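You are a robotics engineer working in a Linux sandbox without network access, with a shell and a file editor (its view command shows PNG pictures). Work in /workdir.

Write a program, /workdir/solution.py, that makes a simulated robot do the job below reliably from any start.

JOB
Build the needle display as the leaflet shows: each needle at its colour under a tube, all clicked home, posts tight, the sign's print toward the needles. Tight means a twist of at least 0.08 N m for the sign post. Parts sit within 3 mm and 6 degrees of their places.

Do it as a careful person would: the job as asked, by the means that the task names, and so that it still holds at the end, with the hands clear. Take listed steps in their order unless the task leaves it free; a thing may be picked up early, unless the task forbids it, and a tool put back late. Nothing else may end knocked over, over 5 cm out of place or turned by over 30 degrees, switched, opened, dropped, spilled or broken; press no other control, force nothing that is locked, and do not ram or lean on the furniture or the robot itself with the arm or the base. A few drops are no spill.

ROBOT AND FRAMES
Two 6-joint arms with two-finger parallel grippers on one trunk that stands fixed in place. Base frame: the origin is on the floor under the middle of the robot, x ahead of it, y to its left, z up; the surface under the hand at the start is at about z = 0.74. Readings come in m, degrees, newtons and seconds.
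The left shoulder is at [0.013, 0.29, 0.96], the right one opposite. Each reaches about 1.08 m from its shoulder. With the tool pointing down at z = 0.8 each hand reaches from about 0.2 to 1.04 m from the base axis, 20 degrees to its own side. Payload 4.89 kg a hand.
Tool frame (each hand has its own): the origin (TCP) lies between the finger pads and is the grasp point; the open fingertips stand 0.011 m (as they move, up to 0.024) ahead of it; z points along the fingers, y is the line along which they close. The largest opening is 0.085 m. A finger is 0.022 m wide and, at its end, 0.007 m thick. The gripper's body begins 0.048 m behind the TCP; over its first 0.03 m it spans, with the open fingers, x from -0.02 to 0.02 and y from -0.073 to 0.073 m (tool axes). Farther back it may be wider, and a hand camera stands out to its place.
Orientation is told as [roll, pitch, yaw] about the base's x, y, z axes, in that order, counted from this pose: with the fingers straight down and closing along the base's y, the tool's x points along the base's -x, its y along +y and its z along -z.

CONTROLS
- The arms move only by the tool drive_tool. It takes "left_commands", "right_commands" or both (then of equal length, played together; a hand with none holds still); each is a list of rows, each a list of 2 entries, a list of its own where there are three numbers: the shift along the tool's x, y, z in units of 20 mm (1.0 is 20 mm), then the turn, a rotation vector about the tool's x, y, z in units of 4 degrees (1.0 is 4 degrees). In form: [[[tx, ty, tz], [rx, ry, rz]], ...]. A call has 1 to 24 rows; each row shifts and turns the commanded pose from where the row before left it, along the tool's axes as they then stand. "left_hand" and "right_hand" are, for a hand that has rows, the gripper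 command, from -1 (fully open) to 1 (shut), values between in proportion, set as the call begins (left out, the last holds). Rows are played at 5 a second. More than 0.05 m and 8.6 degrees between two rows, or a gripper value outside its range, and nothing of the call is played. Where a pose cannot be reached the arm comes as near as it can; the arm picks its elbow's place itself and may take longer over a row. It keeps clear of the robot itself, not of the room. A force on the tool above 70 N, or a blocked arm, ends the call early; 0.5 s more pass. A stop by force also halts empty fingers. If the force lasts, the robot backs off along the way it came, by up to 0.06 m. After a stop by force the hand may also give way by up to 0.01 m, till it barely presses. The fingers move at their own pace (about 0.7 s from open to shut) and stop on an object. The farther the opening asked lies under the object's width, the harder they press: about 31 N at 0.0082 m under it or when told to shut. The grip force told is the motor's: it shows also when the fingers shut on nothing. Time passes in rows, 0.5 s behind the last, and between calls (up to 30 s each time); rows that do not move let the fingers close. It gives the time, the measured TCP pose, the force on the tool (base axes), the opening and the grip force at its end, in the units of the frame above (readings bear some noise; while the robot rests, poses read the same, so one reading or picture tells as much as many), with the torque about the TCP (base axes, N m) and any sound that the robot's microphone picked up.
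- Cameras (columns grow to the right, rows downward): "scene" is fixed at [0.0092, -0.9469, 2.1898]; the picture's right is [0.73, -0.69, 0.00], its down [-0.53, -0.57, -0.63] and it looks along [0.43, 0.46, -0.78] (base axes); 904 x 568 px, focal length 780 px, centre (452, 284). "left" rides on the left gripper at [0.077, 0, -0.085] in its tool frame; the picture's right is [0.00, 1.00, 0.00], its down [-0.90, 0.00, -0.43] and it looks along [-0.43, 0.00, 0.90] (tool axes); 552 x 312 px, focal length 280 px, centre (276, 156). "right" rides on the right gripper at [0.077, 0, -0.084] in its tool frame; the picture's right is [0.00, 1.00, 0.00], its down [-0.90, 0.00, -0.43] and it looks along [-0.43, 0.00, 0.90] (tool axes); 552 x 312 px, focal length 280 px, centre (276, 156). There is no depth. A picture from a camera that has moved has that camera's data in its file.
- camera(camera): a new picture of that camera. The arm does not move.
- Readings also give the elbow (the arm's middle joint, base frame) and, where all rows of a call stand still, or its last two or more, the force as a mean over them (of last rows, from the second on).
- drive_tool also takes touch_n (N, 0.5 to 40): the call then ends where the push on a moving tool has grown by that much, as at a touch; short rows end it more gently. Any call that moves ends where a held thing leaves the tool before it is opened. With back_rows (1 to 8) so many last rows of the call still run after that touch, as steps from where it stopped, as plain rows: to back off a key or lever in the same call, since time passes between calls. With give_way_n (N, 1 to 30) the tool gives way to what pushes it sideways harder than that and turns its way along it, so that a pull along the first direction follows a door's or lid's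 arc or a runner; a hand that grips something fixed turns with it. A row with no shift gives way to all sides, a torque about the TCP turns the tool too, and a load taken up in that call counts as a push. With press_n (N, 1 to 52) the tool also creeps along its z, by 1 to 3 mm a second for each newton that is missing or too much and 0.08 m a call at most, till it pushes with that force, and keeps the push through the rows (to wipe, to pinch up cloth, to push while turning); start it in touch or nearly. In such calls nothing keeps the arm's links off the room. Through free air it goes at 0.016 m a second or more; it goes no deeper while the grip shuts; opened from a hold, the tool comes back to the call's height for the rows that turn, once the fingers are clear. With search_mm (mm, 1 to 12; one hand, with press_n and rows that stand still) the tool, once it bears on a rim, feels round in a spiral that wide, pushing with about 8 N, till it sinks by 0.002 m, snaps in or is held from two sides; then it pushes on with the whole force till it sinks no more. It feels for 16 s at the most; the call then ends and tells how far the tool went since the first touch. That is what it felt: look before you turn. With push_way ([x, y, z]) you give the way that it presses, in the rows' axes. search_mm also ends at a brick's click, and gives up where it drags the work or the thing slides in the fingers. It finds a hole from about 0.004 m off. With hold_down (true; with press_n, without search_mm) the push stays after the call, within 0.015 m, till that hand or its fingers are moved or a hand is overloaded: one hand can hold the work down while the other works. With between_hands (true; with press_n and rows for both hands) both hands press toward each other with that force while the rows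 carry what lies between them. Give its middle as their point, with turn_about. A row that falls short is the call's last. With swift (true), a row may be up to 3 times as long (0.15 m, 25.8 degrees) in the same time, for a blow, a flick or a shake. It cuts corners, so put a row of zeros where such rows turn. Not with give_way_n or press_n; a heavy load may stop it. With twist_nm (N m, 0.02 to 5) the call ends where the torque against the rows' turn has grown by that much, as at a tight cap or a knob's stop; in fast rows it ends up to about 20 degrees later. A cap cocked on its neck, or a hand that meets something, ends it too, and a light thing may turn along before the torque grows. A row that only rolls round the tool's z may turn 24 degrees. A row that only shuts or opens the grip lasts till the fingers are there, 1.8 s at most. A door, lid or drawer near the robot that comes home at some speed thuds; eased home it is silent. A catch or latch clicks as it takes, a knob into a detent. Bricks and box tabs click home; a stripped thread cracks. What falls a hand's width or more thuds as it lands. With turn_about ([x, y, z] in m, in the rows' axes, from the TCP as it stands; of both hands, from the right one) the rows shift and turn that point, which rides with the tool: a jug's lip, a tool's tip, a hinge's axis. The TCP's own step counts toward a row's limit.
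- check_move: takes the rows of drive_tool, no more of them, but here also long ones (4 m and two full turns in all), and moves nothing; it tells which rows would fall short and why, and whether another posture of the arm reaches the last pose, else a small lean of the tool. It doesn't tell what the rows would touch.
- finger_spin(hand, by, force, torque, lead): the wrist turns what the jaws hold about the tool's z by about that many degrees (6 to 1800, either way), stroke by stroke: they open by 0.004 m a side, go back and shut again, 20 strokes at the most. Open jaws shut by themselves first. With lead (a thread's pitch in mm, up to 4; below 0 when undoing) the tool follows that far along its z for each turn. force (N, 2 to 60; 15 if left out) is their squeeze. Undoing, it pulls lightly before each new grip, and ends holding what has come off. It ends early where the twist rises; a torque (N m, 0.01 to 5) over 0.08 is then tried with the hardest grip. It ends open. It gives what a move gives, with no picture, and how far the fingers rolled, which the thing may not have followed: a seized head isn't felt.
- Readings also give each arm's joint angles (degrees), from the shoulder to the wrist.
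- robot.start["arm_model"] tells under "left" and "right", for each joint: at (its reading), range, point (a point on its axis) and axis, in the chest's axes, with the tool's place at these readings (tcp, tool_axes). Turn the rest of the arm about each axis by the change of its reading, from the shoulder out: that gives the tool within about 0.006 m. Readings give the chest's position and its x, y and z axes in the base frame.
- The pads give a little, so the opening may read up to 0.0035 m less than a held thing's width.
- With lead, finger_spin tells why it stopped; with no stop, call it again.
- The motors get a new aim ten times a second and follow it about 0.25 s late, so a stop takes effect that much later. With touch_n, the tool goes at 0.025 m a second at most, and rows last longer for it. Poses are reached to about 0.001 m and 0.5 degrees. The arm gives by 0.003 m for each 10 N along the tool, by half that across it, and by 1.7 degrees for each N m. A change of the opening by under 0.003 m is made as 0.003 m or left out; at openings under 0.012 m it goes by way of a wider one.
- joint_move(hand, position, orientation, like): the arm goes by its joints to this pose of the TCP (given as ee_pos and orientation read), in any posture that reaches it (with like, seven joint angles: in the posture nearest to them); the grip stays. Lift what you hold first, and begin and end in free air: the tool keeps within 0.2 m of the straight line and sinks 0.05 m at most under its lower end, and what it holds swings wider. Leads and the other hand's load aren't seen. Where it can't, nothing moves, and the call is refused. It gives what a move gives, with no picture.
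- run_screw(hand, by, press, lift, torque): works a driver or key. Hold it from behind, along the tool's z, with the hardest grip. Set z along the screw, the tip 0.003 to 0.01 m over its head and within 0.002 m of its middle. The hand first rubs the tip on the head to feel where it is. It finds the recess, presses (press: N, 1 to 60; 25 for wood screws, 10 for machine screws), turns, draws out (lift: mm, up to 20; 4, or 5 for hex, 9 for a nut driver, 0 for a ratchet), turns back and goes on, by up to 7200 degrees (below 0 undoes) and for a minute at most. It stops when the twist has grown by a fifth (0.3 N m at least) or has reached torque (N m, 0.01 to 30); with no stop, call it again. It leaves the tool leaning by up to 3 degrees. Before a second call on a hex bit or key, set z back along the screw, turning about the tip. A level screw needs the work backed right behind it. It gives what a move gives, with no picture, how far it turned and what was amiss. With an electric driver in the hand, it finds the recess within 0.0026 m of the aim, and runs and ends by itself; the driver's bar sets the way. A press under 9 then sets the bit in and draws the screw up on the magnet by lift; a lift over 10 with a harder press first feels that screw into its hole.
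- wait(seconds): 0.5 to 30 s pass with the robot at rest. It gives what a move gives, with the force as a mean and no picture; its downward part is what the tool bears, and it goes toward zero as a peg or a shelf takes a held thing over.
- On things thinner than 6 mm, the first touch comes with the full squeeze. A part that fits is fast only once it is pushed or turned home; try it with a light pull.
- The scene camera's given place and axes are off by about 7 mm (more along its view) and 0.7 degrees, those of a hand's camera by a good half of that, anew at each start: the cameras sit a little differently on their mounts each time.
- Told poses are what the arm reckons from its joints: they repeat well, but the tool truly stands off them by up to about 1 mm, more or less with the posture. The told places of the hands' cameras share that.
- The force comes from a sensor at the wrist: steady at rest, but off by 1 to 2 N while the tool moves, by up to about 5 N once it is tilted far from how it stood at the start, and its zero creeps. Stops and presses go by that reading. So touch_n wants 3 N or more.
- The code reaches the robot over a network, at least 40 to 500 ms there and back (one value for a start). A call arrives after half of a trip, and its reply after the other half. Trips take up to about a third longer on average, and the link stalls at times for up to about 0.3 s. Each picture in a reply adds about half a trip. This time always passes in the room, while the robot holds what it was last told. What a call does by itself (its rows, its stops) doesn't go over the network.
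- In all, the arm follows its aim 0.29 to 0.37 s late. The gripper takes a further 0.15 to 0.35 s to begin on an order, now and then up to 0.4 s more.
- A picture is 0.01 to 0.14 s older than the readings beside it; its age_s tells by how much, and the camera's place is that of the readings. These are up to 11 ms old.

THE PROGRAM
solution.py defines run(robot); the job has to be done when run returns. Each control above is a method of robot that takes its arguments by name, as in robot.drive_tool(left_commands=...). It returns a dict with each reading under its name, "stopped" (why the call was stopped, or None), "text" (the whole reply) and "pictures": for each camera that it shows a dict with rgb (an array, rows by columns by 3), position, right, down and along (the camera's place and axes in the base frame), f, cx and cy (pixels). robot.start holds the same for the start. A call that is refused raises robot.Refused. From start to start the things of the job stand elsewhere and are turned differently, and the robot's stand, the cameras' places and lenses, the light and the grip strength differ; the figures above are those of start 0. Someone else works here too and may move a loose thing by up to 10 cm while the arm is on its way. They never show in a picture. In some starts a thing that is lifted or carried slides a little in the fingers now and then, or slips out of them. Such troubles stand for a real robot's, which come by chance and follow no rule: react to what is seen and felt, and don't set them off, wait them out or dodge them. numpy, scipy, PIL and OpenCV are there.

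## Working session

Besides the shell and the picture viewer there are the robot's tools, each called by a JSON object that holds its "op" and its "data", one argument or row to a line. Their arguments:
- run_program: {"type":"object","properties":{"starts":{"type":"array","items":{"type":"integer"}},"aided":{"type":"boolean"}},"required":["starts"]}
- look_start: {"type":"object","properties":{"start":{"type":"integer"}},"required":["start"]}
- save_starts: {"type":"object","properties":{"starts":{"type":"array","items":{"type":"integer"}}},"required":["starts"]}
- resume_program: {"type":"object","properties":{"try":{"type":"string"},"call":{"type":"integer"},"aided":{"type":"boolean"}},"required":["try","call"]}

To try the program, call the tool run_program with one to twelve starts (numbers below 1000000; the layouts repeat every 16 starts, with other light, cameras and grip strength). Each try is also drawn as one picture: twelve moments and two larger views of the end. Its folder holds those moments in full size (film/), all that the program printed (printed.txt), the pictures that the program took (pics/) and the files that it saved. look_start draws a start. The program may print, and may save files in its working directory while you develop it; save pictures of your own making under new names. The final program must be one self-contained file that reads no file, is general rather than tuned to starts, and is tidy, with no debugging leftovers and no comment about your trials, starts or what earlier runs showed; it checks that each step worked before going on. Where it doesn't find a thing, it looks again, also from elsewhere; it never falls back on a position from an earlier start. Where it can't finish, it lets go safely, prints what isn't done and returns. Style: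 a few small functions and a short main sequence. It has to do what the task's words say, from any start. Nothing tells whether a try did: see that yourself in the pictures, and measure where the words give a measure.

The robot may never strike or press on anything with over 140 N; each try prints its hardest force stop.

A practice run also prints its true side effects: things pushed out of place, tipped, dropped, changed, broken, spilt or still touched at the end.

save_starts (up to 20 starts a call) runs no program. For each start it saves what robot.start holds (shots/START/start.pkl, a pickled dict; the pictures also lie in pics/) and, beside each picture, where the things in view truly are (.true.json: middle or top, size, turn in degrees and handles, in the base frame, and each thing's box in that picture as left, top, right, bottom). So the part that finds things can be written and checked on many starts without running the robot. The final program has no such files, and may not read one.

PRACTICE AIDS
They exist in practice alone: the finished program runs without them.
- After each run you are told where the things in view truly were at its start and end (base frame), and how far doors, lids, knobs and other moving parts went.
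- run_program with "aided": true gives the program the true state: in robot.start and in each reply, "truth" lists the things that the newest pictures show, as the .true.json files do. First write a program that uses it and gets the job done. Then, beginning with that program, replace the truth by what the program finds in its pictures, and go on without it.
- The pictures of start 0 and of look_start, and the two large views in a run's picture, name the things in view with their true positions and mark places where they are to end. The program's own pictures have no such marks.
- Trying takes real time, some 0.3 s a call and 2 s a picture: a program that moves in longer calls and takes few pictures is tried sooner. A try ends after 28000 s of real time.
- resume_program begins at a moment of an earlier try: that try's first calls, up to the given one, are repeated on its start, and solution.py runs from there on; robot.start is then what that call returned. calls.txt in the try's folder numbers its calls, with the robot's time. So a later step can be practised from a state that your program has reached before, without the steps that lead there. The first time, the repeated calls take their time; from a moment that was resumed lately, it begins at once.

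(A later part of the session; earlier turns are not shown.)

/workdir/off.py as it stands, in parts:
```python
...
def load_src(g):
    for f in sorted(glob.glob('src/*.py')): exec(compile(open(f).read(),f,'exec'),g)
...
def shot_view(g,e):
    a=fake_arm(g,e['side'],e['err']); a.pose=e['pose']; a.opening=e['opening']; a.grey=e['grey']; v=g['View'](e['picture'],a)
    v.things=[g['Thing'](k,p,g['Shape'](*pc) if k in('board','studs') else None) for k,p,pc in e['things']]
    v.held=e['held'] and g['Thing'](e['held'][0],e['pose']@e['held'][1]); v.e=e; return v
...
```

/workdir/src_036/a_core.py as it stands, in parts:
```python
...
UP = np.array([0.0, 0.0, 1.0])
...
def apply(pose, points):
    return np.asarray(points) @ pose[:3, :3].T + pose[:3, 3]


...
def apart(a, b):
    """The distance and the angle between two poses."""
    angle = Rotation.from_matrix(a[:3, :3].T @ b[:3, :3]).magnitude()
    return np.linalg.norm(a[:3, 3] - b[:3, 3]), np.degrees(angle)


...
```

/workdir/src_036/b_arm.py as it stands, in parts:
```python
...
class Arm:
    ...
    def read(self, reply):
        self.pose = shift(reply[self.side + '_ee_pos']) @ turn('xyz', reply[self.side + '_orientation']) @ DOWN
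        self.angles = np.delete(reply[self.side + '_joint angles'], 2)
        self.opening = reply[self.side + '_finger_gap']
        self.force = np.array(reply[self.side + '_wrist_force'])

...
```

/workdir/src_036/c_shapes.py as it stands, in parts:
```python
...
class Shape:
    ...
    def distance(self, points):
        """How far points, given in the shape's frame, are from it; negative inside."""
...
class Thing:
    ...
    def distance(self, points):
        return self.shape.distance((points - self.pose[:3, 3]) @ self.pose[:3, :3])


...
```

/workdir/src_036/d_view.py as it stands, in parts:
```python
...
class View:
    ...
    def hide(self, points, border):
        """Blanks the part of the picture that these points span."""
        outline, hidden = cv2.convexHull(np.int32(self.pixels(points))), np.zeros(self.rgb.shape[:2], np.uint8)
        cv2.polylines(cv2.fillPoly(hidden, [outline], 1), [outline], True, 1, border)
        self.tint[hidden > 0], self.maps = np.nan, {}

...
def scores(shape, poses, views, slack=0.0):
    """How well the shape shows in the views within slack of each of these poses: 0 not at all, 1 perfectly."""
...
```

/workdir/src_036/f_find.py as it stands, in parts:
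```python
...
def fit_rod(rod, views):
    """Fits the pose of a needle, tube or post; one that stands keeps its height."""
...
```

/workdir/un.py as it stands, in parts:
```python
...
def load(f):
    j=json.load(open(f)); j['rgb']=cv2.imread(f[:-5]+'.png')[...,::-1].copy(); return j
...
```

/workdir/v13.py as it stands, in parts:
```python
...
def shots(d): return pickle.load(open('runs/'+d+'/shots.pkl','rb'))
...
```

```bash
cd /workdir && export OMP_NUM_THREADS=1 && cat t36.py && python3 t36.py 042_start179 922 927 tube; grep -n "" runs/042_start179/log.txt | sed -n '1,5p'; grep -n -E "#9(2[0-9]|3[0-9]|7[0-9]|8[0-9])" runs/042_start179/log.txt | cut -c1-220 | head -70
```

```text
from off import *
G=globals(); load_src(G)
import sys
d,lo,hi=sys.argv[1],int(sys.argv[2]),int(sys.argv[3])
S=pickle.load(open('runs/'+d+'/shots.pkl','rb')); ims=[]
for e in S:
    if lo<=e['n']<=hi:
        v=shot_view(G,e); ims.append(draw(G,v,[t for t in v.things if t.kind in sys.argv[4:]],1)); cv2.putText(ims[-1],str(e['n']),(5,20),0,.6,(0,255,255),2)
sheet('view/x.png',ims,3); print(len(ims))
3
1:   #1 r t2 ('grip', 0.0852) off [0.0,0.0,0.0] 0.0deg F [0.4,0.1,-0.4] T [-0.02,0.06,0.0] gap 85.2 
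2:   #28 l t51 ('grip', 0.0852) off [0.1,-0.1,0.1] 0.0deg F [0.7,0.2,-0.5] T [-0.03,0.11,0.0] gap 85.2 
3:#54 survey si63 tu75 tu70 tu69 tu69 tu64 tu64 tu63 po75 po74 or61 pu47 bl37 gr48 ye68 pi50 wh55 [814.5,-50.0]
4:#54 choose orange_needle left insert from [859.0,315.0,764.0] stand lean 25 w 12 merit 7.0
5:  base moved [-1.6,-0.4] yaw -0.02
260:   #920 r t2000 {'press_n': 20, 'search_mm': 3} off [-1.7,-0.8,-7.3] 1.5deg F [-0.5,1.2,-1.1] T [0.26,-0.08,0.09] gap 24.5 row 3: SANK the right went: [-0.001, -0.0001, -0.0064] heard: snap
262:   #921 r t2002 ('grip', 0.0305) off [1.2,0.3,0.0] 0.1deg F [1.1,0.9,-1.8] T [0.18,0.06,0.01] gap 30.5 
263:#922 choose orange_tube right lay_down from [675.0,-212.0,752.0] lie lean 90 w 75 merit 3.4
264:  !! #927 look_closely a part is not where it was
265:  !! #927 fill a part is not where it was
266:   #928 l t2019 ('grip', 0.0907) off [-0.5,0.1,0.1] 0.0deg F [0.6,-0.3,0.2] T [0.05,0.09,0.0] gap 84.7 
267:   #930 r t2021 ('grip', 0.0907) off [0.0,-0.1,-0.1] 0.1deg F [-0.8,0.0,-0.4] T [0.01,-0.09,0.02] gap 84.7 
268:   #932 r t2023 ('grip', 0.0852) off [0.0,0.0,-0.1] 0.0deg F [-0.4,-0.1,-1.1] T [0.03,-0.05,-0.01] gap 84.7 
270:#971 survey si70 tu48 po74 po67 [814.8,-50.2]
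272:#975 choose orange_tube right lay_down from [675.0,-212.0,752.0] lie lean 90 w 75 merit 3.7
273:  !! #982 look_closely a part is not where it was
274:  !! #982 fill a part is not where it was
275:   #983 l t2124 ('grip', 0.0907) off [0.1,0.0,0.0] 0.0deg F [0.8,-0.5,0.3] T [0.1,0.11,0.0] gap 84.7 
276:   #985 r t2126 ('grip', 0.0907) off [0.1,0.0,0.0] 0.1deg F [-1.5,-0.8,-1.5] T [0.13,-0.2,0.02] gap 84.7 
277:   #987 r t2129 ('grip', 0.0852) off [0.0,0.1,0.0] 0.0deg F [-0.9,0.8,-1.1] T [-0.1,-0.13,0.01] gap 84.7 
```

```bash
cd /workdir && cat src/f_find.py; cat exp/debug.py exp/restore.py
```

```text
# ---------------------------------------------------------------- finding the things

CELL = 0.0025
GRID = np.stack([*np.mgrid[0.45:1.2:CELL, -0.8:0.8:CELL], np.full((300, 640), TABLE + 0.012)], -1)
AIMS = np.array([turn('yz', [90, yaw]) for yaw in range(0, 360, 5)])


def best_views(views, point, count=4):
    near = sorted((view for view in views if view.shows(point)), key=lambda view: np.linalg.norm(view.eye - point))
    return near[:count]


def foot_heights(kind):
    """The heights at which a needle, tube or post can stand: on the table, on the base and on its board."""
    return np.array([TABLE, BASE_TOP, TABLE + (0.005 if kind == 'post' else 0.012)])


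def levelled(rod, views):
    """A lying rod fitted as if it lay level on the nearest surface."""
    heights = np.array([TABLE, TABLE + 0.012, BASE_TOP]) + rod.shape.radius
    anchor = [*rod.anchor[:2], heights[np.abs(heights - rod.anchor[2] + 0.001).argmin()]]
    level = Thing(rod.kind, along(anchor, rod.pose[:3, 2] * [1, 1, 0]) @ shift(-rod.shape.anchor * UP))
    refine(level, views, [0.001, 0.001, 0, 0, 0, 1.5], 8)
    return level


def thread_first(post, views):
    """Turns a lying post end for end if its darker stub, which is the thread, is not at its foot."""
    stubs = post.anchor + np.outer([-1, 1], np.linspace(0.049, 0.056, 8))[..., None] * post.pose[:3, 2]
    votes = [max(0, 0.6 - abs(unit(view.eye - post.anchor) @ post.pose[:3, 2]))
             * np.diff(view.sample(view.tint[..., 2], stubs).mean(1)) for view in views]
    if np.nansum(votes) < 0:
        post.pose = along(2 * post.anchor - post.pose[:3, 3], -post.pose[:3, 2])


def slide(thing, views, axis, reach, slack):
    """Moves a thing along one of its axes to where it fits the views best."""
    poses = [thing.pose @ shift(step * np.eye(3)[axis]) for step in np.arange(-reach, reach + 1e-6, slack)]
    fits = scores(thing.shape, poses, views, slack)
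    thing.pose, thing.score = poses[fits.argmax()], fits.max()


def fit_rod(rod, views):
    """Fits the pose of a needle, tube or post; one that stands keeps its height."""
    refine(rod, views, [0.002, 0.002, 0, 0, 0, 0] if rod.standing else [0.002] * 3 + [5] * 3)
    rod.pose = along(rod.pose[:3, 3], rod.pose[:3, 2])
    if not rod.standing:
        level = levelled(rod, views)
        if near(level.pose, rod.pose, 0.008, 4.5) or rod.kind != 'tube' and level.score > 0.75 * rod.score:
            rod.pose, rod.score = level.pose, level.score
    if rod.kind == 'post' and rod.on_table:
        thread_first(rod, views)
    return rod


def guesses_at(kind, spot, views):
    """The likeliest ways for a needle, tube or post to stand or lie with its anchor near a spot."""
    shape, views = Thing(kind, AIMS[0]).shape, best_views(views, spot, 3)
    guesses = [along([*spot[:2], height], UP) for height in foot_heights(kind)
               if abs(height + shape.anchor - spot[2]) < shape.half_length + 0.006]
    if spot[2] < TABLE + 0.055:
        aims = shift(spot) @ AIMS @ shift(-shape.anchor * UP)
        fits = scores(shape, aims, views, 0.004)
        peaks = np.flatnonzero(fits == ndimage.maximum_filter(fits, 9, mode='wrap'))
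        guesses += list(aims[peaks[np.argsort(-fits[peaks])[:2]]])
    rods = [Thing(kind, pose) for pose in guesses]
    for rod in rods:
        slide(rod, views, 2, 0 if rod.standing else shape.half_length, 0.003)
    return rods


def guesses_on(kind, board, views):
    """The likeliest places for a needle, tube or post to stand on a board."""
    shape, views, rods = SHAPES[kind], best_views(views, board.anchor), []
    feet = GRID[board.distance(GRID - 0.006 * UP) < -0.005] * [1, 1, 0] + foot_heights(kind)[-1] * UP
    alike = sum(np.nan_to_num(view.sample(view.likeness(shape.paint), feet + shape.anchor * UP)) for view in views)
    poses = np.array([shift(foot) for foot in feet[np.argsort(-alike)[:200]]])
    for fit, pose in sorted(zip(scores(shape, poses, views, 0.003), poses), key=lambda guess: -guess[0]):
        if all(np.linalg.norm(rod.pose - pose) > 0.02 for rod in rods):
            rods.append(Thing(kind, pose, score=fit))
    return rods


def right_colour(rod, views):
    tints = [[view.sample(view.tint[..., k], rod.anchor[None])[0] for k in range(2)]
             for view in best_views(views, rod.anchor)]
    tint = np.median(tints or [[0, 0]], 0)
    return rod.kind == min(COLOURS + ['red', 'board'], key=lambda name: np.linalg.norm(tint - PAINTS[name][:2]))


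def aimed_anew(rod, views):
    """A level rod with its anchor in the same place, that points where the views suggest."""
    aims = shift(rod.anchor) @ AIMS @ shift(-rod.shape.anchor * UP)
    return fit_rod(Thing(rod.kind, aims[scores(rod.shape, aims, views, 0.002).argmax()]), views)


def plausible(rod, others):
    """Whether a rod rests on something, and runs into nothing."""
    others = [thing for thing in others if thing.kind != 'leaflet']
    spine = apply(rod.pose, np.linspace(0.01, rod.shape.length - 0.005, 12)[:, None] * UP)
    return (min(gap_to(others, rod.outline).min(), rod.outline[:, 2].min() - TABLE) < 0.005
            and gap_to([thing for thing in others if thing.kind != 'studs'], spine).min() > 0.25 * rod.shape.radius)


def rank(rod):
    """Sorts the likeliest first; what stands upright on a board is hard to mistake, and counts for more."""
    return -rod.score * (1.5 if rod.standing and rod.kind != 'tube' and rod.pose[2, 3] > TABLE + 0.002 else 1)


def find_rods(views, kind, count, others):
    """Up to so many things of a kind that the views show, and that don't run into the others."""
    shape, found = Thing(kind, AIMS[0]).shape, []
    places = spots(views, shape.paint, shape.radius, [thing for thing in others if thing.kind in ('leaflet', 'sign')])
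    places = places[gap_to([thing for thing in others if thing.kind != 'studs'], places) > 0.003]
    guesses = [rod for spot in places[:2 * count + 8] for rod in guesses_at(kind, spot, views)]
    guesses += [rod for board in others if board.kind == 'board' for rod in guesses_on(kind, board, views)]
    rods = [fit_rod(rod, best_views(views, rod.anchor))
            for rod in sorted(guesses, key=rank)[:3 * count + 4] if rod.clarity > 0.33]
    if kind in COLOURS:
        rods = [rod for rod in rods if right_colour(rod, views)]
        rods += [aimed_anew(rod, best_views(views, rod.anchor)) for rod in rods if not rod.standing]
    for rod in sorted(rods, key=rank):
        if rod.clarity > 1 and plausible(rod, others + found):
            found.append(rod)
    return found[:count]


def find_on_seats(views, kind, seats):
    """Parts of a kind that stand loose on these seats."""
    rods = [Thing(kind, seat) for seat in seats]
    for rod in rods:
        slide(rod, best_views(views, rod.anchor), 2, 0 if kind == 'post' else 0.008, 0.001)
    return [rod for rod in rods if rod.clarity > 0.5 and fit_rod(rod, best_views(views, rod.anchor)).clarity > 1]


def from_above(views):
    """The mean tint that the views show at each place of the table; nan where fewer than two show it."""
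    total, count = np.zeros(GRID.shape), np.zeros(GRID.shape)
    for view in views:
        near = np.linalg.norm(GRID - view.eye, axis=-1) < 0.55
        tint = np.stack([view.sample(view.tint[..., k], GRID[near]) for k in range(3)], -1)
        total[near] += np.nan_to_num(tint)
        count[near] += np.isfinite(tint)
    return total / np.where(count < 2, np.nan, count)


def patches(plan, paint, least_area):
    """The places that make up each large patch of a paint in the view from above."""
    labels, count = ndimage.label(ndimage.binary_opening(paint_map(plan, paint) > 0.4))
    found = [GRID[labels == k + 1] for k in range(count)]
    return [np.float32(places[:, :2]) for places in found if len(places) * CELL ** 2 > least_area]


def find_boards(plan, views):
    """The racks, with their studs, and the small board that holds the posts."""
    boards = []
    for places in patches(plan, 'board', 0.003):
        middle, size, angle = cv2.minAreaRect(places)
        pose = shift(*middle, TABLE) @ turn('z', angle + 90 * (size[0] < size[1]))
        board = Thing('board', pose, SHAPES['rack' if min(size) > 0.075 else 'post board'])
        nearest = best_views(views, board.anchor)
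        slide(board, nearest, 0, 0.04, 0.004)
        if refine(board, nearest, [0.002, 0.002, 0, 0, 0, 1]) > LEAST_SCORE['board']:
            boards += [board, Thing('studs', board.pose)] if board.shape is SHAPES['rack'] else [board]
    return boards


def fit_sign(sign, views, released):
    """Fits the sign's pose; the print tells its front, and it can't have changed ends since it left a hand."""
    free = abs(sign.pose[2, 1]) > 1e-6
    for scale in (1, 0.5, 0.2):
        refine(sign, views, scale * np.array([0.003, 0.003, 0.003 * free, 3 * free, 3 * free, 0.8 + 2 * free]))
        slide(sign, views, 1, scale * 0.05, scale * 0.002)
    if lettering(sign, 1, views) > lettering(sign, -1, views):
        sign.pose = sign.pose @ turn('z', 180)
    if sign.pose[:3, 1] @ released.get('sign', sign.pose)[:3, 1] < 0:
        sign.pose = sign.pose @ shift(sign.shape.length * UP) @ turn('x', 180)
    return sign


def level_signs(plan):
    """Guesses for a sign on the table, on its edge or on its face."""
    stances = np.eye(4), shift(-0.017, 0, 0.01) @ turn('y', 90)
    for places, stance in itertools.product(patches(plan, 'red', 0.003), stances):
        dx, dy, x, y = cv2.fitLine(places, cv2.DIST_L1, 0, 1e-5, 1e-4)[:, 0]
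        yield Thing('sign', shift(x, y, TABLE) @ turn('z', np.degrees(np.arctan2(-dx, dy))) @ stance)


def propped_signs(views):
    """Guesses for a sign that rests on other things: where the planes through two pictures of it meet."""
    sightings, signs = [], []
    for view in views:
        labels = ndimage.label(ndimage.binary_opening(view.likeness('red') > 0.4, iterations=2))[0]
        pixels = np.argwhere(labels == np.bincount(labels[labels > 0], minlength=2).argmax())[:, ::-1]
        if 2000 < len(pixels) < 40000:
            rays = np.linalg.svd(unit(view.at_height(pixels, TABLE) - view.eye), full_matrices=False)[2]
            sightings.append((view.eye, rays[0], rays[2]))
    for (eye, ray, normal), (other_eye, _, other_normal) in itertools.combinations(sightings, 2):
        point = eye + ray * ((other_eye - eye) @ other_normal) / (ray @ other_normal)
        axis = np.cross(normal, other_normal)
        for roll in (0, -90) if np.linalg.norm(axis) > 0.2 and TABLE < point[2] < TABLE + 0.17 else ():
            signs.append(Thing('sign', along(point, axis) @ turn('yx', [roll, 90]) @ shift(0, 0, -0.017)))
            slide(signs[-1], best_views(views, point), 1, 0.15, 0.008)
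    return sorted(signs, key=rank)[:4]


def find_sign(plan, views, released):
    """The sign, as a list of one or none."""
    guesses = [(1, sign) for sign in level_signs(plan)] + [(0.85, sign) for sign in propped_signs(views)]
    clarity, sign = best((trust * fit_sign(sign, best_views(views, sign.anchor, 6), released).clarity, sign)
                         for trust, sign in guesses)
    return [sign] if clarity > 1 else []


def lettering(sign, side, views):
    """How much the lightness changes along a face of the sign: over 0 for print, under 0 for none, 0 if unseen."""
    points = apply(sign.pose, grid([0.01 * side], np.arange(-0.1, 0.1, 0.004), (0.014, 0.017, 0.02)))
    steps = np.abs([np.diff(view.sample(view.tint[..., 2], points).reshape(-1, 3).T) for view in views
                    if side * unit(view.eye - sign.anchor) @ sign.pose[:3, 0] > 0.25])
    return np.nanmedian(steps) - 0.075 if np.isfinite(steps).sum() > 40 else 0


def find_leaflet(plan):
    """The leaflet, from its lower edge: the longest straight step from grey to white."""
    paper, best = (plan[..., 2] + 3 * plan[..., 0]).clip(-0.1), (0,)
    paper = np.float32(np.where(plan[..., 2] > -0.3, paper, np.nan))
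    for yaw in range(-40, 41):
        matrix = cv2.getRotationMatrix2D((320, 220), -yaw, 1)
        turned = cv2.warpAffine(paper, matrix, paper.shape[::-1], borderValue=np.nan)
        step = np.nan_to_num(np.roll(turned, -3, 0) - np.roll(turned, 3, 0)).clip(-0.2, 0.2)
        edge = cv2.blur(step, (int(0.42 / CELL), 1), borderType=cv2.BORDER_CONSTANT)
        row, column = np.unravel_index(edge.argmax(), edge.shape)
        best = max(best, (edge.max(), yaw, *cv2.invertAffineTransform(matrix) @ [column, row, 1]))
    _, yaw, column, row = best
    foot = shift(*GRID[0, 0, :2] + CELL * np.array([row, column]), TABLE) @ turn('z', yaw)
    return Thing('leaflet', foot @ turn('y', 18) @ shift(0.02, 0, 0))


# ======== DEBUG (not in the final file)
import pickle, time, re
LOG=open('log.txt','w'); SHOTS=[]; STATE={'n':0}
def say(*a): print(*a,file=LOG,flush=True)
def r_(v,k=1000,d=1): return str(np.round(np.asarray(v,float)*k,d).tolist()).replace(' ','')
class Spy:
    def __init__(self,robot): self.r=robot; self.start=robot.start; self.Refused=robot.Refused
    def drive_tool(self,**k):
        STATE['n']+=1; STATE['reply']=r=self.r.drive_tool(**k); return r
    def camera(self,**k):
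        STATE['n']+=1; STATE['shot']=r=self.r.camera(**k); return r
_drive=Arm.drive
def drive(self,poses,opening=None,**o):
    try: return _drive(self,poses,opening,**o)
    finally:
        r=STATE['reply']; extra=[l for l in r['text'].split('\n') if not l.startswith(('left','right','chest','t:','stopped'))]
        st=(r['stopped'] or '').split(';')[0].replace('stopped in ','').replace('the force on the tool changed by as much as was asked','TOUCH').replace('it sank and bears again, or is held from two sides','SANK')
        if o and 'swift' not in o or st or extra or opening is not None and len(poses)==1:
            say('   #%d'%STATE['n'],self.side[0],'t%.0f'%r['t'],{k:v for k,v in o.items() if k!='push_way'} or ('grip',opening),'off',r_(self.pose[:3,3]-poses[-1][:3,3]),'%.1fdeg'%apart(self.pose,poses[-1])[1],'F',r_(self.force,1),'T',r_(r[self.side+'_wrist_torque'],1,2),'gap %.1f'%(self.opening*1000),re.sub(r' \(\w+ hand\)','',st),*[e.replace('tool went since the first touch','went') for e in extra])
Arm.drive=drive
_look=Arm.look
def look(self):
    v=_look(self); shot=STATE['shot']; p=shot['pictures'][self.side]; STATE['truth']=shot.get('truth') or []
    SHOTS.append(dict(n=STATE['n'],side=self.side,picture={k:p[k] for k in ('rgb','position','right','down','along','f','cx','cy')},pose=self.pose,opening=self.opening,truth=STATE['truth'],err=self.camera_error,grey=self.grey,held=self.held and (self.held.kind,self.held.pose),things=[(t.kind,t.pose,t.shape.pieces) for t in STATE['bench'].things()]))
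    if self.held: say('  held',vs_truth(self.held.kind,self.pose@self.held.pose))
    return v
Arm.look=look
def vs_truth(kind,pose):
    c=apply(pose,SHAPES[kind].length/2*UP); T=[t for t in STATE.get('truth',[]) if {'post':'sign post','sign':'header'}.get(kind,kind) in t['name']]
    if not T: return '(no truth)'
    t=min(T,key=lambda t:np.linalg.norm(c-t['centre']))
    return 'err %s tilt %.0f/%s'%(r_(c-t['centre'],d=0).replace('.0',''),np.degrees(np.arccos(np.clip(pose[2,2],-1,1))),t['tilt']) if np.linalg.norm(c-t['centre'])<.03 else '(no truth)'
def wrap(name,before=None,after=None):
    f=globals()[name]
    def g(*a,**k):
        m=before and before(*a,**k)
        try: r=f(*a,**k)
        except Trouble as e: say('  !! #%d'%STATE['n'],name,e); raise
        if after: after(r,m,*a,**k)
        return r
    g.__name__=name; globals()[name]=g
_init=Bench.__init__
def init(self,robot): _init(self,robot); STATE['bench']=self
Bench.__init__=init
def tilt_(T): return np.degrees(np.arccos(np.clip(-T[2,2],-1,1)))
def chosen(r,m,b,names):
    p,name=r
    say('#%d'%STATE['n'],'choose',name.replace(' ','_'),p.arm.side,p.action.__name__,'from',r_(p.part.anchor,d=0),'stand' if p.part.standing else 'lie','lean %.0f w %.0f merit %.1f'%(tilt_(p.grasp.pose),1000*p.grasp.width,1000*p.merit))
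wrap('survey',after=lambda r,m,b,*a:say('#%d survey'%STATE['n'],' '.join('%s%.0f'%(t.kind[:2],100*t.score)+('' if t.standing or t.kind=='tube' else '_'+r_(t.anchor,d=0).replace('.0','')) for t in b.loose),r_(b.base[:2,3])))
wrap('choose',after=chosen)
wrap('look_closely',lambda b,p:p.part.pose,lambda r,m,b,p:say('  close %.2f'%p.part.score,'moved',r_(p.part.pose[:3,3]-m[:3,3]),'%.1fdeg'%apart(m,p.part.pose)[1],vs_truth(p.part.kind,p.part.pose),'' if r else 'REPLAN'))
wrap('find_base',lambda b,a,s:b.base,lambda r,m,b,a,s:say('  base moved',r_((inverse(m)@b.base)[:2,3]),'yaw %.2f'%np.degrees(np.arctan2(b.base[1,0],b.base[0,0]))))
for _n in ('click_home','find_hole','slip_on'): wrap(_n,after=lambda r,m,a,tool:say('  home' if r else '  !! NOT HOME',r_(a.pose[:3,3]-tool[:3,3])))
wrap('best_stroke',after=lambda w,m,*a:say('  stroke lean %.0f rows %d'%(tilt_(w[0]),len(w))))
wrap('inspect',after=lambda r,m,b:say('  inspected'))
for _n in ('pick_up','lay_down','travel','tighten','look_at','insert','put_aside','fill','hand_over','park','free_hand'): wrap(_n)
_run=run
def run(robot):
    try: _run(Spy(robot))
    finally:
        pickle.dump(SHOTS,open('shots.pkl','wb')); import resource; print('cpu %.0f rss %d'%(time.process_time(),resource.getrusage(resource.RUSAGE_SELF).ru_maxrss//1024))
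wrap('press_again',lambda b,n:say('  !! #%d press_again press_again_%s clicks %d'%(STATE['n'],n.replace(' ','_'),b.clicks)))
wrap('make_room',after=lambda r,m,b:say('  !! #%d make_room make_room_%s'%(STATE['n'],r)))

# practice only: rebuilds the bench of an earlier try from its shots
import types
def restore(robot,folder,call):
    S=[e for e in pickle.load(open('/workdir/runs/'+folder+'/shots.pkl','rb')) if e['n']<=call]; spy=Spy(robot); b=Bench(spy); STATE['n']=call
    for a in b.arms:
        e=[e for e in S if e['side']==a.side][-1]; a.camera_error,a.grey=e['err'],e['grey']
    V=[View(e['picture'],types.SimpleNamespace(grey=e['grey'],camera_error=b.arms[e['side']=='right'].camera_error,opening=e['opening'],pose=e['pose'])) for e in S[:24]]
    b.bare=(np.abs(from_above(V))<[.08,.08,.35]).all(-1); e=S[-1]; T=e['things']; b.base=T[0][1]@shift(-.036,0,0)
    k=[t[0] for t in T].index('leaflet')
    for kind,pose,_ in T[8:k]:
        n=min((n for n in SEATS if SEATS[n][0]==kind),key=lambda n:np.linalg.norm(b.base@SEATS[n][1]-pose)); b.fitted[n]=SEATS[n]
    for kind,pose,pc in T[k:]:
        (b.fixtures if kind in('leaflet','board','studs') else b.pegs if kind=='peg' else b.loose).append(Thing(kind,pose,SHAPES['rack' if pc==SHAPES['rack'].pieces else 'post board'] if kind=='board' else None))
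    arm=b.arms[e['side']=='right']
    if e['held']: arm.held=Thing(*e['held']); arm.source=b.base@shift(-.1,0,TABLE-BASE_TOP)
    b.clicks=sum(k not in ("post","sign") for k,_ in b.fitted.values())
    return spy,b,arm,e
def truths(*words):
    say('  truth',*['%s%s/%s'%(t['name'][:4],r_(t['centre']),t['tilt']) for t in STATE['truth'] if any(w in t['name'] for w in words)])
```

View /workdir/view/x.png

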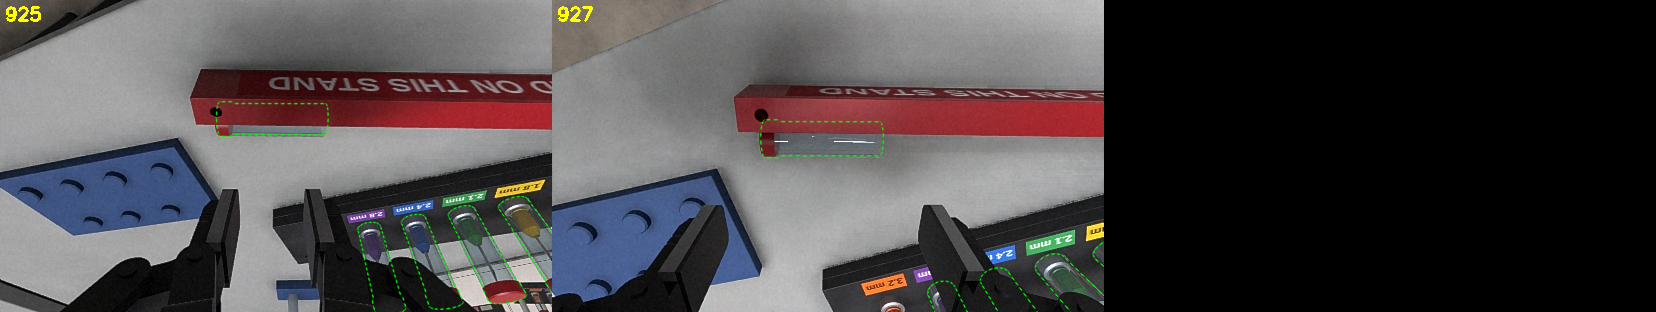

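```bash
cd /workdir && cat off.py && cat src/d_view.py
```

```text
"""offline helpers"""
import pickle,json,glob,types,numpy as np,cv2
def raw_views(s,side):
    """all pictures of this arm in order: list of dict(rgb,position,...)"""
    out=[]
    for f in sorted(glob.glob(f'sv/{s}/pics/*_{side}.json'))[1:]:
        j=json.load(open(f)); j['rgb']=cv2.imread(f[:-5]+'.png')[...,::-1].copy(); out.append(j)
    return out
def truth(s): return pickle.load(open(f'sv/{s}/cal.pkl','rb'))['truth']
def all_truth(s):
    T=list(truth(s))
    for f in sorted(glob.glob(f'sv/{s}/[nt]*.pkl')):
        for t in pickle.load(open(f,'rb'))['truth'] or []:
            if not any(t['name']==u['name'] and np.linalg.norm(np.subtract(t['centre'],u['centre']))<.004 for u in T): T.append(t)
    return T
def load_src(g):
    for f in sorted(glob.glob('src/*.py')): exec(compile(open(f).read(),f,'exec'),g)
def fake_arm(g,side,err=None): return types.SimpleNamespace(side=side,grey=None,opening=.085,camera_error=np.zeros(6) if err is None else err,pose=None)
def mkview(g,p,arm):
    T=np.eye(4); T[:3,:3]=np.stack([p['right'],p['down'],p['along']],1); T[:3,3]=p['position']
    C=np.eye(4); C[:3,:3]=np.array([[0,1,0],[-.9014,0,-.4329],[-.4329,0,.9014]]).T; C[:3,3]=[.077,0,-.085]
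    arm.pose=T@np.linalg.inv(C); return g['View'](p,arm)
def views_of(g,s,side):
    err,base=pickle.load(open('sv/cal.pkl','rb'))[s,side]; arm=fake_arm(g,side,err)
    return [mkview(g,p,arm) for p in raw_views(s,side)],base
def draw(g,v,things,scale=2):
    im=cv2.resize(np.clip(v.rgb*170,0,255).astype(np.uint8)[...,::-1],None,fx=scale,fy=scale,interpolation=cv2.INTER_CUBIC)
    for t in things:
        e=g['apply'](np.linalg.inv(t.pose),v.eye)
        for paint,(p,st,a,b) in t.shape.rims:
            m=((p-e)*a).sum(1)*((p-e)*b).sum(1)<0
            for q,d in zip(p[m],st[m]):
                u=(v.pixels(g['apply'](t.pose,[q-d*.25,q+d*.25]))+.5)*scale-.5
                if np.abs(u).max()<4000: cv2.line(im,tuple(np.int32(u[0]*8)),tuple(np.int32(u[1]*8)),(0,255,0),1,cv2.LINE_AA,3)
    return im
def sheet(out,ims,cols):
    while len(ims)%cols: ims.append(np.zeros_like(ims[0]))
    cv2.imwrite(out,np.vstack([np.hstack(ims[i:i+cols]) for i in range(0,len(ims),cols)]))
def survey_views(g,s):
    d=pickle.load(open(f'ns/{s}/survey.pkl','rb')); arms={k:fake_arm(g,k,e) for k,e in d['err'].items()}; V=[]
    for e in d['log'][:d['n']]:
        a=arms[e['side']]; a.pose=e['pose']; a.opening=e['opening']; V.append(g['View'](e['picture'],a))
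    T=list(d['truth'])
    for e in d['log']:
        for t in e['truth'] or []:
            if not any(t['name']==u['name'] and np.linalg.norm(np.subtract(t['centre'],u['centre']))<.004 for u in T): T.append(t)
    return V,T
def shot_view(g,e):
    a=fake_arm(g,e['side'],e['err']); a.pose=e['pose']; a.opening=e['opening']; a.grey=e['grey']; v=g['View'](e['picture'],a)
    v.things=[g['Thing'](k,p,g['Shape'](*pc) if k in('board','studs') else None) for k,p,pc in e['things']]
    v.held=e['held'] and g['Thing'](e['held'][0],e['pose']@e['held'][1]); v.e=e; return v
def run_surveys(g,d):
    """[(n, views, truth, fitted kinds)] for each finished survey of a run"""
    import re
    S=pickle.load(open(d+'/shots.pkl','rb')); out=[]
    L=open(d+'/log.txt').read(); prev={}
    for m in re.finditer(r'^#(\d+) survey',L,re.M): prev[int(m[1])]=max([0]+[int(x) for x in re.findall(r'!! #(\d+)',L[:m.start()])])
    for n in [int(m[1]) for m in re.finditer(r'^#(\d+) survey',open(d+'/log.txt').read(),re.M)]:
        E=[e for e in S if e['n']<=n][-(36 if out and n-prev[n]>80 else 18 if out else 24):]
        for e in E: e['err']=[f['err'] for f in S if f['side']==e['side']][-1]
        T=[]
        for e in E:
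            for t in e['truth']:
                if not any(t['name']==u['name'] and np.linalg.norm(np.subtract(t['centre'],u['centre']))<.004 for u in T): T.append(t)
        after=([e for e in S if e['n']>n] or [E[-1]])[0]
        out.append((n,E,T,after))
    return out


# ---------------------------------------------------------------- pictures

# A tint is (red - green, blue - green, lightness) in logarithms, counted from the table's grey.
PAINTS = {'pink': (0.52, 0.25), 'yellow': (0.17, -1.3), 'green': (-0.86, -0.53), 'blue': (-0.69, 0.61),
          'purple': (0.49, 0.82), 'orange': (0.67, -0.82), 'red': (1.1, 0.08), 'board': (-0.24, 0.36),
          'glass': (-0.09, 0.035), 'steel': (-0.02, 0.07, -0.3), 'white': (0.03, 0, 0.38)}
SHEEN = (0.01, 0.06, -0.01)     # of a lying post, with the lightness counted at 7 in 100


def likeness(tints, tint):
    """About 1 for this tint, 0 for the table, and less for what differs even more."""
    tint = np.float32(tint)
    return 1 - np.log2(1 + np.linalg.norm(tints[..., :len(tint)] - tint, axis=-1) / np.linalg.norm(tint))


def median(image, size):
    """An image with values of about -3 to 1, without the details of under half this size."""
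    levels = np.uint8(np.nan_to_num(60 * image + 190).clip(0, 255))
    return (cv2.medianBlur(levels, size) - np.float32(190)) / 60 + 0 * image


def paint_map(tints, paint):
    """A paint's likeness all over a picture. A needle's shaft shows as a thin line, dark or bright."""
    if paint == 'shaft':
        return np.minimum(2 * np.abs(tints[..., 2] - median(tints[..., 2], 15)), 1)
    if paint == 'sheen':
        return (3 * median(likeness(tints * [1, 1, 0.07], SHEEN), 7) - 0.3).clip(0, 1)
    return likeness(tints, PAINTS[paint])


class View:
    """A picture with its camera's geometry, corrected by what the arm has learnt about its camera."""

    def __init__(self, picture, arm):
        self.rgb = picture['rgb'].astype(np.float32)
        if arm.grey is None:
            pixels = self.rgb.reshape(-1, 3)
            arm.grey = np.median(pixels[np.argsort(pixels.sum(1))[len(pixels) * 6 // 10:-len(pixels) // 8]], 0)
        self.rgb /= arm.grey
        red, green, blue = np.log(cv2.GaussianBlur(self.rgb, (0, 0), 0.7) + 0.04).transpose(2, 0, 1)
        self.tint = np.stack([red - green, blue - green, (red + green + blue) / 3], -1)
        table = (np.abs(self.tint) < [0.06, 0.06, 0.4]).all(-1)
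        self.tint -= np.median(self.tint[table], 0) if table.mean() > 0.1 else 0
        self.focal, self.middle = picture['f'], np.array([picture['cx'], picture['cy']])
        self.told = shift(picture['position'])
        self.told[:3, :3] = Rotation.from_matrix(
            np.stack([picture['right'], picture['down'], picture['along']], 1)).as_matrix()
        self.correct(arm.camera_error)
        finger = np.concatenate([finger_points(arm.opening), [[0.02, 0.07, -0.055], [0.02, 0.01, -0.055]]])
        for side in (1, -1):
            self.hide(apply(arm.pose, finger * [1, side, 1]), 10)

    def hide(self, points, border):
        """Blanks the part of the picture that these points span."""
        outline, hidden = cv2.convexHull(np.int32(self.pixels(points))), np.zeros(self.rgb.shape[:2], np.uint8)
        cv2.polylines(cv2.fillPoly(hidden, [outline], 1), [outline], True, 1, border)
        self.tint[hidden > 0], self.maps = np.nan, {}

    def correct(self, error):
        self.pose = self.told @ shift(error[:3]) @ spin(error[3:])
        self.eye = self.pose[:3, 3]

    def pixels(self, points):
        local = (np.asarray(points) - self.eye) @ self.pose[:3, :3]
        return local[..., :2] / np.maximum(local[..., 2:], 1e-3) * self.focal + self.middle

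    def at_height(self, pixels, z):
        rays = (np.asarray(pixels, float) - self.middle) / self.focal @ self.pose[:3, :2].T + self.pose[:3, 2]
        return self.eye + rays * (z - self.eye[2]) / np.minimum(rays[..., 2:], -1e-3)

    def sample(self, image, points):
        """The image's values where these points show; nan outside it."""
        pixels = self.pixels(points)
        return ndimage.map_coordinates(image, [pixels[..., 1], pixels[..., 0]], order=1, cval=np.nan)

    def shows(self, points):
        return np.isfinite(self.sample(self.tint[..., 0], np.atleast_2d(points)))

    def likeness(self, paint):
        if paint not in self.maps:
            self.maps = dict(list(self.maps.items())[-2:])
            self.maps[paint] = paint_map(self.tint, paint)
        return self.maps[paint]


def contrast(view, paint, edges, poses, inside, outside):
    """For each pose, the summed contrast across a prism's outline, and the length of outline in view."""
    points, stretch, face, other = edges
    eyes = np.einsum('nji,nj->ni', poses[:, :3, :3], view.eye - poses[:, :3, 3])
    facing = [(points * normal).sum(1) - eyes @ normal.T for normal in (face, other)]
    pose, edge = np.nonzero(facing[0] * facing[1] < 0)
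    rays = points[edge] - eyes[pose]
    outward, pixel = np.cross(stretch[edge], rays), np.linalg.norm(rays, axis=1, keepdims=True) / view.focal
    length = np.linalg.norm(outward, axis=1) / pixel[:, 0] ** 2 / view.focal
    outward = unit(outward * np.sign((outward * (face + other)[edge]).sum(1, keepdims=True)))
    steps = np.array([-np.maximum(inside, 1.4 * pixel), np.maximum(outside, 1.4 * pixel)]) * outward
    inner, outer = view.sample(view.likeness(paint),
                               (poses[pose, :3, :3] @ (rays + steps)[..., None])[..., 0] + view.eye)
    value = np.tanh(2 * (inner - outer))
    seen = np.isfinite(value)
    return [np.bincount(pose[seen], w[seen], len(poses)) for w in (value * length, length)]


def scores(shape, poses, views, slack=0.0):
    """How well the shape shows in the views within slack of each of these poses: 0 not at all, 1 perfectly."""
    poses, parts = np.asarray(poses), []
    for (paint, edges), (_, _, _, *half) in zip(shape.rims, shape.pieces):
        if paint:
            total, length = sum((contrast(view, paint, edges, poses, min(slack, *half), slack) for view in views),
                                np.zeros((2, len(poses))))
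            parts.append(total / (length + 20))
    sunk = TABLE - 0.0015 - (poses[:, 2, :3] @ shape.points.T).min(1) - poses[:, 2, 3]
    return np.mean(parts, 0) - 30 * sunk.clip(0)


def refine(thing, views, spread, rounds=14):
    """Fits a thing's pose to the views, searching about spread (x, y, z, three turns) far; gives its score."""
    random, scatter = np.random.default_rng(0), np.eye(6)
    for level in range(rounds):
        steps = random.multivariate_normal(np.zeros(6), scatter, 16)
        steps = np.concatenate([steps, -steps])
        fits = scores(thing.shape, nudged(thing, steps * spread), views, 1.5 * spread[0] * 0.8 ** level)
        best = steps[np.argsort(fits)[-7:]]
        thing.pose = nudged(thing, best.mean(0, keepdims=True) * spread)[0]
        scatter = 0.55 * scatter + 0.35 * best.T @ best / len(best)
    thing.score = scores(thing.shape, [thing.pose], views)[0]
    return thing.score


def nudged(thing, steps):
    """The thing's poses after small shifts, and turns about its anchor."""
    poses, turns = np.tile(thing.pose, (len(steps), 1, 1)), Rotation.from_rotvec(steps[:, 3:], True).as_matrix()
    poses[:, :3, :3] = turns @ thing.pose[:3, :3]
    poses[:, :3, 3] = thing.anchor + steps[:, :3] + turns @ (thing.pose[:3, 3] - thing.anchor)
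    return poses


def gap_to(things, points):
    return np.min([np.full(points.shape[:-1], np.inf)] + [thing.distance(points) for thing in things], 0)


def spots(views, paint, radius, decoys):
    """The places where several views show a patch of this paint that is not on a decoy, the clearest first."""
    patches, found = [], []
    for view in views:
        size = 0.6 * radius * view.focal / (view.eye[2] - TABLE)
        image = np.nan_to_num(view.likeness(paint)).clip(-0.5, 1)
        patch = cv2.GaussianBlur(image, (0, 0), size) - cv2.GaussianBlur(image, (0, 0), 2.5 * size)
        patches.append(patch + 0 * view.tint[..., 0])
    for view, patch in zip(views, patches):
        peaks = np.argwhere((patch > 0.06) & (patch == ndimage.maximum_filter(np.nan_to_num(patch), 7)))
        peaks = peaks[np.argsort(-patch[tuple(peaks.T)])]
        rays = view.at_height(peaks[:, None, ::-1], TABLE + np.arange(0.004, 0.25, 0.002)[:, None])
        rays = rays[gap_to(decoys, rays).min(1) > 0.002][:40, :48]
        values = np.array([other.sample(image, rays) for other, image in zip(views, patches)])
        strengths = (np.nansum(values, 0) - np.nan_to_num(values).max(0)) / np.isfinite(values).sum(0).clip(2)
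        found += [(strength.max(), ray[strength.argmax()]) for strength, ray in zip(strengths, rays)]
    places = np.zeros((0, 3))
    for strength, point in sorted(found, key=lambda spot: -spot[0]):
        if strength > 0.03 and np.all(np.linalg.norm(places - point, axis=1) > 1.3 * radius):
            places = np.vstack([places, point])
    return places
```

```bash
cd /workdir && export OMP_NUM_THREADS=1 && cat > t49.py <<'EOF'
from off import *
G=globals(); load_src(G)
import sys,re
d=sys.argv[1]
S=pickle.load(open('runs/'+d+'/shots.pkl','rb'))
L=open('runs/'+d+'/log.txt').read()
for m in re.finditer(r'!! #(\d+) look_closely',L):
    n=int(m[1]); E=[e for e in S if e['n']<=n][-2:]
    c=list(re.finditer(r'choose (\S+) .* from \[([-\d.]+),([-\d.]+),([-\d.]+)\]',L[:m.start()]))[-1]
    a=np.array([float(c[k]) for k in (2,3,4)])/1000
    for mask in (0,1):
        V=[shot_view(G,e) for e in E]; T=V[0].things
        part=min((t for t in T if t.kind not in('base','collar','board','studs','leaflet','peg')),key=lambda t:np.linalg.norm(t.anchor-a))
        if mask:
            for v in V:
                for t in T:
                    if t is not part and t.kind in('sign','base','board') and t.distance(np.linspace(part.outline,v.eye,60)).min()<-.002: v.hide(t.outline,3); print('  hide',t.kind)
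        b=part.pose; f=fit_rod(part,V)
        c0=apply(f.pose,f.shape.length/2*UP); tr=[t for e in E for t in e['truth'] if np.linalg.norm(c0-t['centre'])<.03]
        print(n,c[1],mask,'clarity %.2f top %.2f'%(f.clarity,scores(part.shape,[part.pose],V[1:])[0]),np.round(1000*(f.pose-b)[:3,3],1),'%.1f'%apart(b,f.pose)[1],[np.round(1000*(c0-t['centre']),1) for t in tr[:1]])
EOF
python3 t49.py 042_start179; grep -E "choose|close|!!|survey" runs/042_start184/log.txt | awk '{n=$0; sub(/^.*#/,"",n); print}' | sed -n '/#7[3-9][0-9]/,$p' | cut -c1-170 | head -70
```

```text
927 orange_tube 0 clarity 0.94 top 0.33 [ 0.1 -1.1  0. ] 1.2 [array([1. , 0.8, 0.2])]
  hide sign
  hide sign
927 orange_tube 1 clarity 1.64 top 0.50 [-0.  -0.9  0. ] 1.2 [array([0.9, 0.9, 0.2])]
982 orange_tube 0 clarity 0.87 top 0.31 [-0.4 -1.3  0. ] 0.5 [array([1.1, 0.5, 0.2])]
  hide sign
  hide sign
982 orange_tube 1 clarity 1.64 top 0.50 [-0.6 -1.2  0. ] 0.8 [array([0.8, 0.6, 0.2])]
1078 orange_tube 0 clarity 0.89 top 0.32 [ 0.1 -1.5  0. ] 0.8 [array([1.2, 0.6, 0.2])]
  hide sign
  hide sign
1078 orange_tube 1 clarity 1.62 top 0.48 [ 0.2 -1.5  0. ] 1.1 [array([1.1, 0.7, 0.2])]
1133 orange_tube 0 clarity 0.93 top 0.33 [-2.  -0.1  0. ] 1.1 [array([0.8, 0.5, 0.2])]
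  hide sign
  hide sign
1133 orange_tube 1 clarity 1.66 top 0.50 [-2.  0.  0.] 1.2 [array([0.8, 0.6, 0.2])]
1229 orange_tube 0 clarity 0.93 top 0.32 [-0.5 -0.   0. ] 0.4 [array([0.9, 0.9, 0.2])]
  hide sign
  hide sign
1229 orange_tube 1 clarity 1.59 top 0.46 [-1.2  0.2  0. ] 1.1 [array([0.7, 0.9, 0.2])]
1284 orange_tube 0 clarity 0.91 top 0.33 [-0.1 -1.2  0. ] 0.8 [array([1.2, 0.5, 0.2])]
  hide sign
  hide sign
1284 orange_tube 1 clarity 1.65 top 0.49 [-0.3 -1.1  0. ] 0.8 [array([1.1, 0.6, 0.2])]
1380 orange_tube 0 clarity 0.90 top 0.32 [ 0.4 -1.1  0. ] 1.1 [array([1.4, 0.8, 0.2])]
  hide sign
  hide sign
1380 orange_tube 1 clarity 1.61 top 0.48 [ 0.3 -1.1  0. ] 1.1 [array([1.3, 0.8, 0.2])]
#742 survey si65 tu55 po77 po69 [862.8,-51.1]
#746 choose purple_tube left lay_down from [1048.0,120.0,752.0] lie lean 90 w 22 merit -6.9
  close 0.50 moved [-1.9,-0.6,0.0] 0.9deg err [0,-1,0] tilt 90/90 
#763 choose purple_tube left lay_down from [722.0,284.0,752.0] lie lean 90 w 22 merit 4.5
  close 0.57 moved [-0.3,-0.4,0.0] 0.1deg err [1,1,0] tilt 90/90 
#783 choose purple_tube left lay_down from [762.0,236.0,752.0] lie lean 90 w 22 merit 4.5
  close 0.50 moved [-1.3,-0.2,0.0] 0.0deg err [1,-0,0] tilt 90/90 
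#802 choose purple_tube left lay_down from [742.0,324.0,752.0] lie lean 90 w 22 merit 4.6
  close 0.56 moved [-0.6,0.4,0.0] 0.1deg err [0,0,0] tilt 90/90 
#821 choose purple_tube left lay_down from [742.0,256.0,752.0] lie lean 90 w 22 merit 4.6
  close 0.51 moved [-0.0,0.6,0.0] 0.7deg err [0,0,0] tilt 90/90 
#840 choose purple_tube left lay_down from [762.0,404.0,752.0] lie lean 90 w 22 merit 4.6
  close 0.57 moved [0.9,0.5,0.0] 0.6deg err [1,1,0] tilt 90/90 
#859 choose purple_tube left lay_down from [742.0,276.0,752.0] lie lean 90 w 22 merit 4.6
  close 0.58 moved [-0.6,1.5,0.0] 1.0deg err [0,-0,0] tilt 90/90 
#877 choose purple_tube left lay_down from [742.0,344.0,752.0] lie lean 90 w 22 merit 4.6
  !! #881 look_closely a part is not where it was
  !! #881 fill a part is not where it was
#966 survey si57 tu57 tu56 po54 po48 [863.3,-51.1]
#971 choose purple_tube left lay_down from [752.0,324.0,752.0] lie lean 90 w 22 merit 4.6
  close 0.58 moved [0.4,-0.8,0.0] 0.2deg err [1,1,0] tilt 90/90 
#990 choose purple_tube right lay_down from [742.0,256.0,752.0] lie lean 90 w 22 merit 3.2
  close 0.49 moved [-0.3,-2.5,0.0] 0.9deg err [1,-1,0] tilt 90/90 
#1012 choose purple_tube right insert from [762.0,-236.0,752.0] lie lean 52 w 24 merit 6.2
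  close 0.54 moved [-1.7,0.3,0.0] 0.0deg err [0,-1,0] tilt 90/90 
  !! #1044 choose no part for the orange tube is to be seen, or to be got at
  !! #1044 fill no part for the orange tube is to be seen, or to be got at
#1088 survey si65 po77 po70 [862.9,-50.9]
  !! #1092 choose no part for the orange tube is to be seen, or to be got at
  !! #1092 fill no part for the orange tube is to be seen, or to be got at
#1178 survey si58 tu56 po56 po45 [862.5,-51.2]
  !! #1183 choose no part for the orange tube is to be seen, or to be got at
  !! #1183 fill no part for the orange tube is to be seen, or to be got at
#1229 survey si76 tu49 po72 po71 [862.0,-51.1]
  !! #1229 make_room make_room_False
  !! #1233 choose no part for the orange tube is to be seen, or to be got at
  !! #1233 fill no part for the orange tube is to be seen, or to be got at
#1319 survey si56 tu55 po44 po43 [862.5,-50.9]
  !! #1319 make_room make_room_False
  !! #1324 choose no part for the orange tube is to be seen, or to be got at
  !! #1324 fill no part for the orange tube is to be seen, or to be got at
#1370 survey si65 po76 po69 [862.8,-51.0]
  !! #1370 make_room make_room_False
  !! #1374 choose no part for the orange tube is to be seen, or to be got at
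  !! #1374 fill no part for the orange tube is to be seen, or to be got at
#1460 survey si58 tu56 po58 po46 [862.5,-51.0]
  !! #1460 make_room make_room_False
  !! #1465 choose no part for the orange tube is to be seen, or to be got at
  !! #1465 fill no part for the orange tube is to be seen, or to be got at
```

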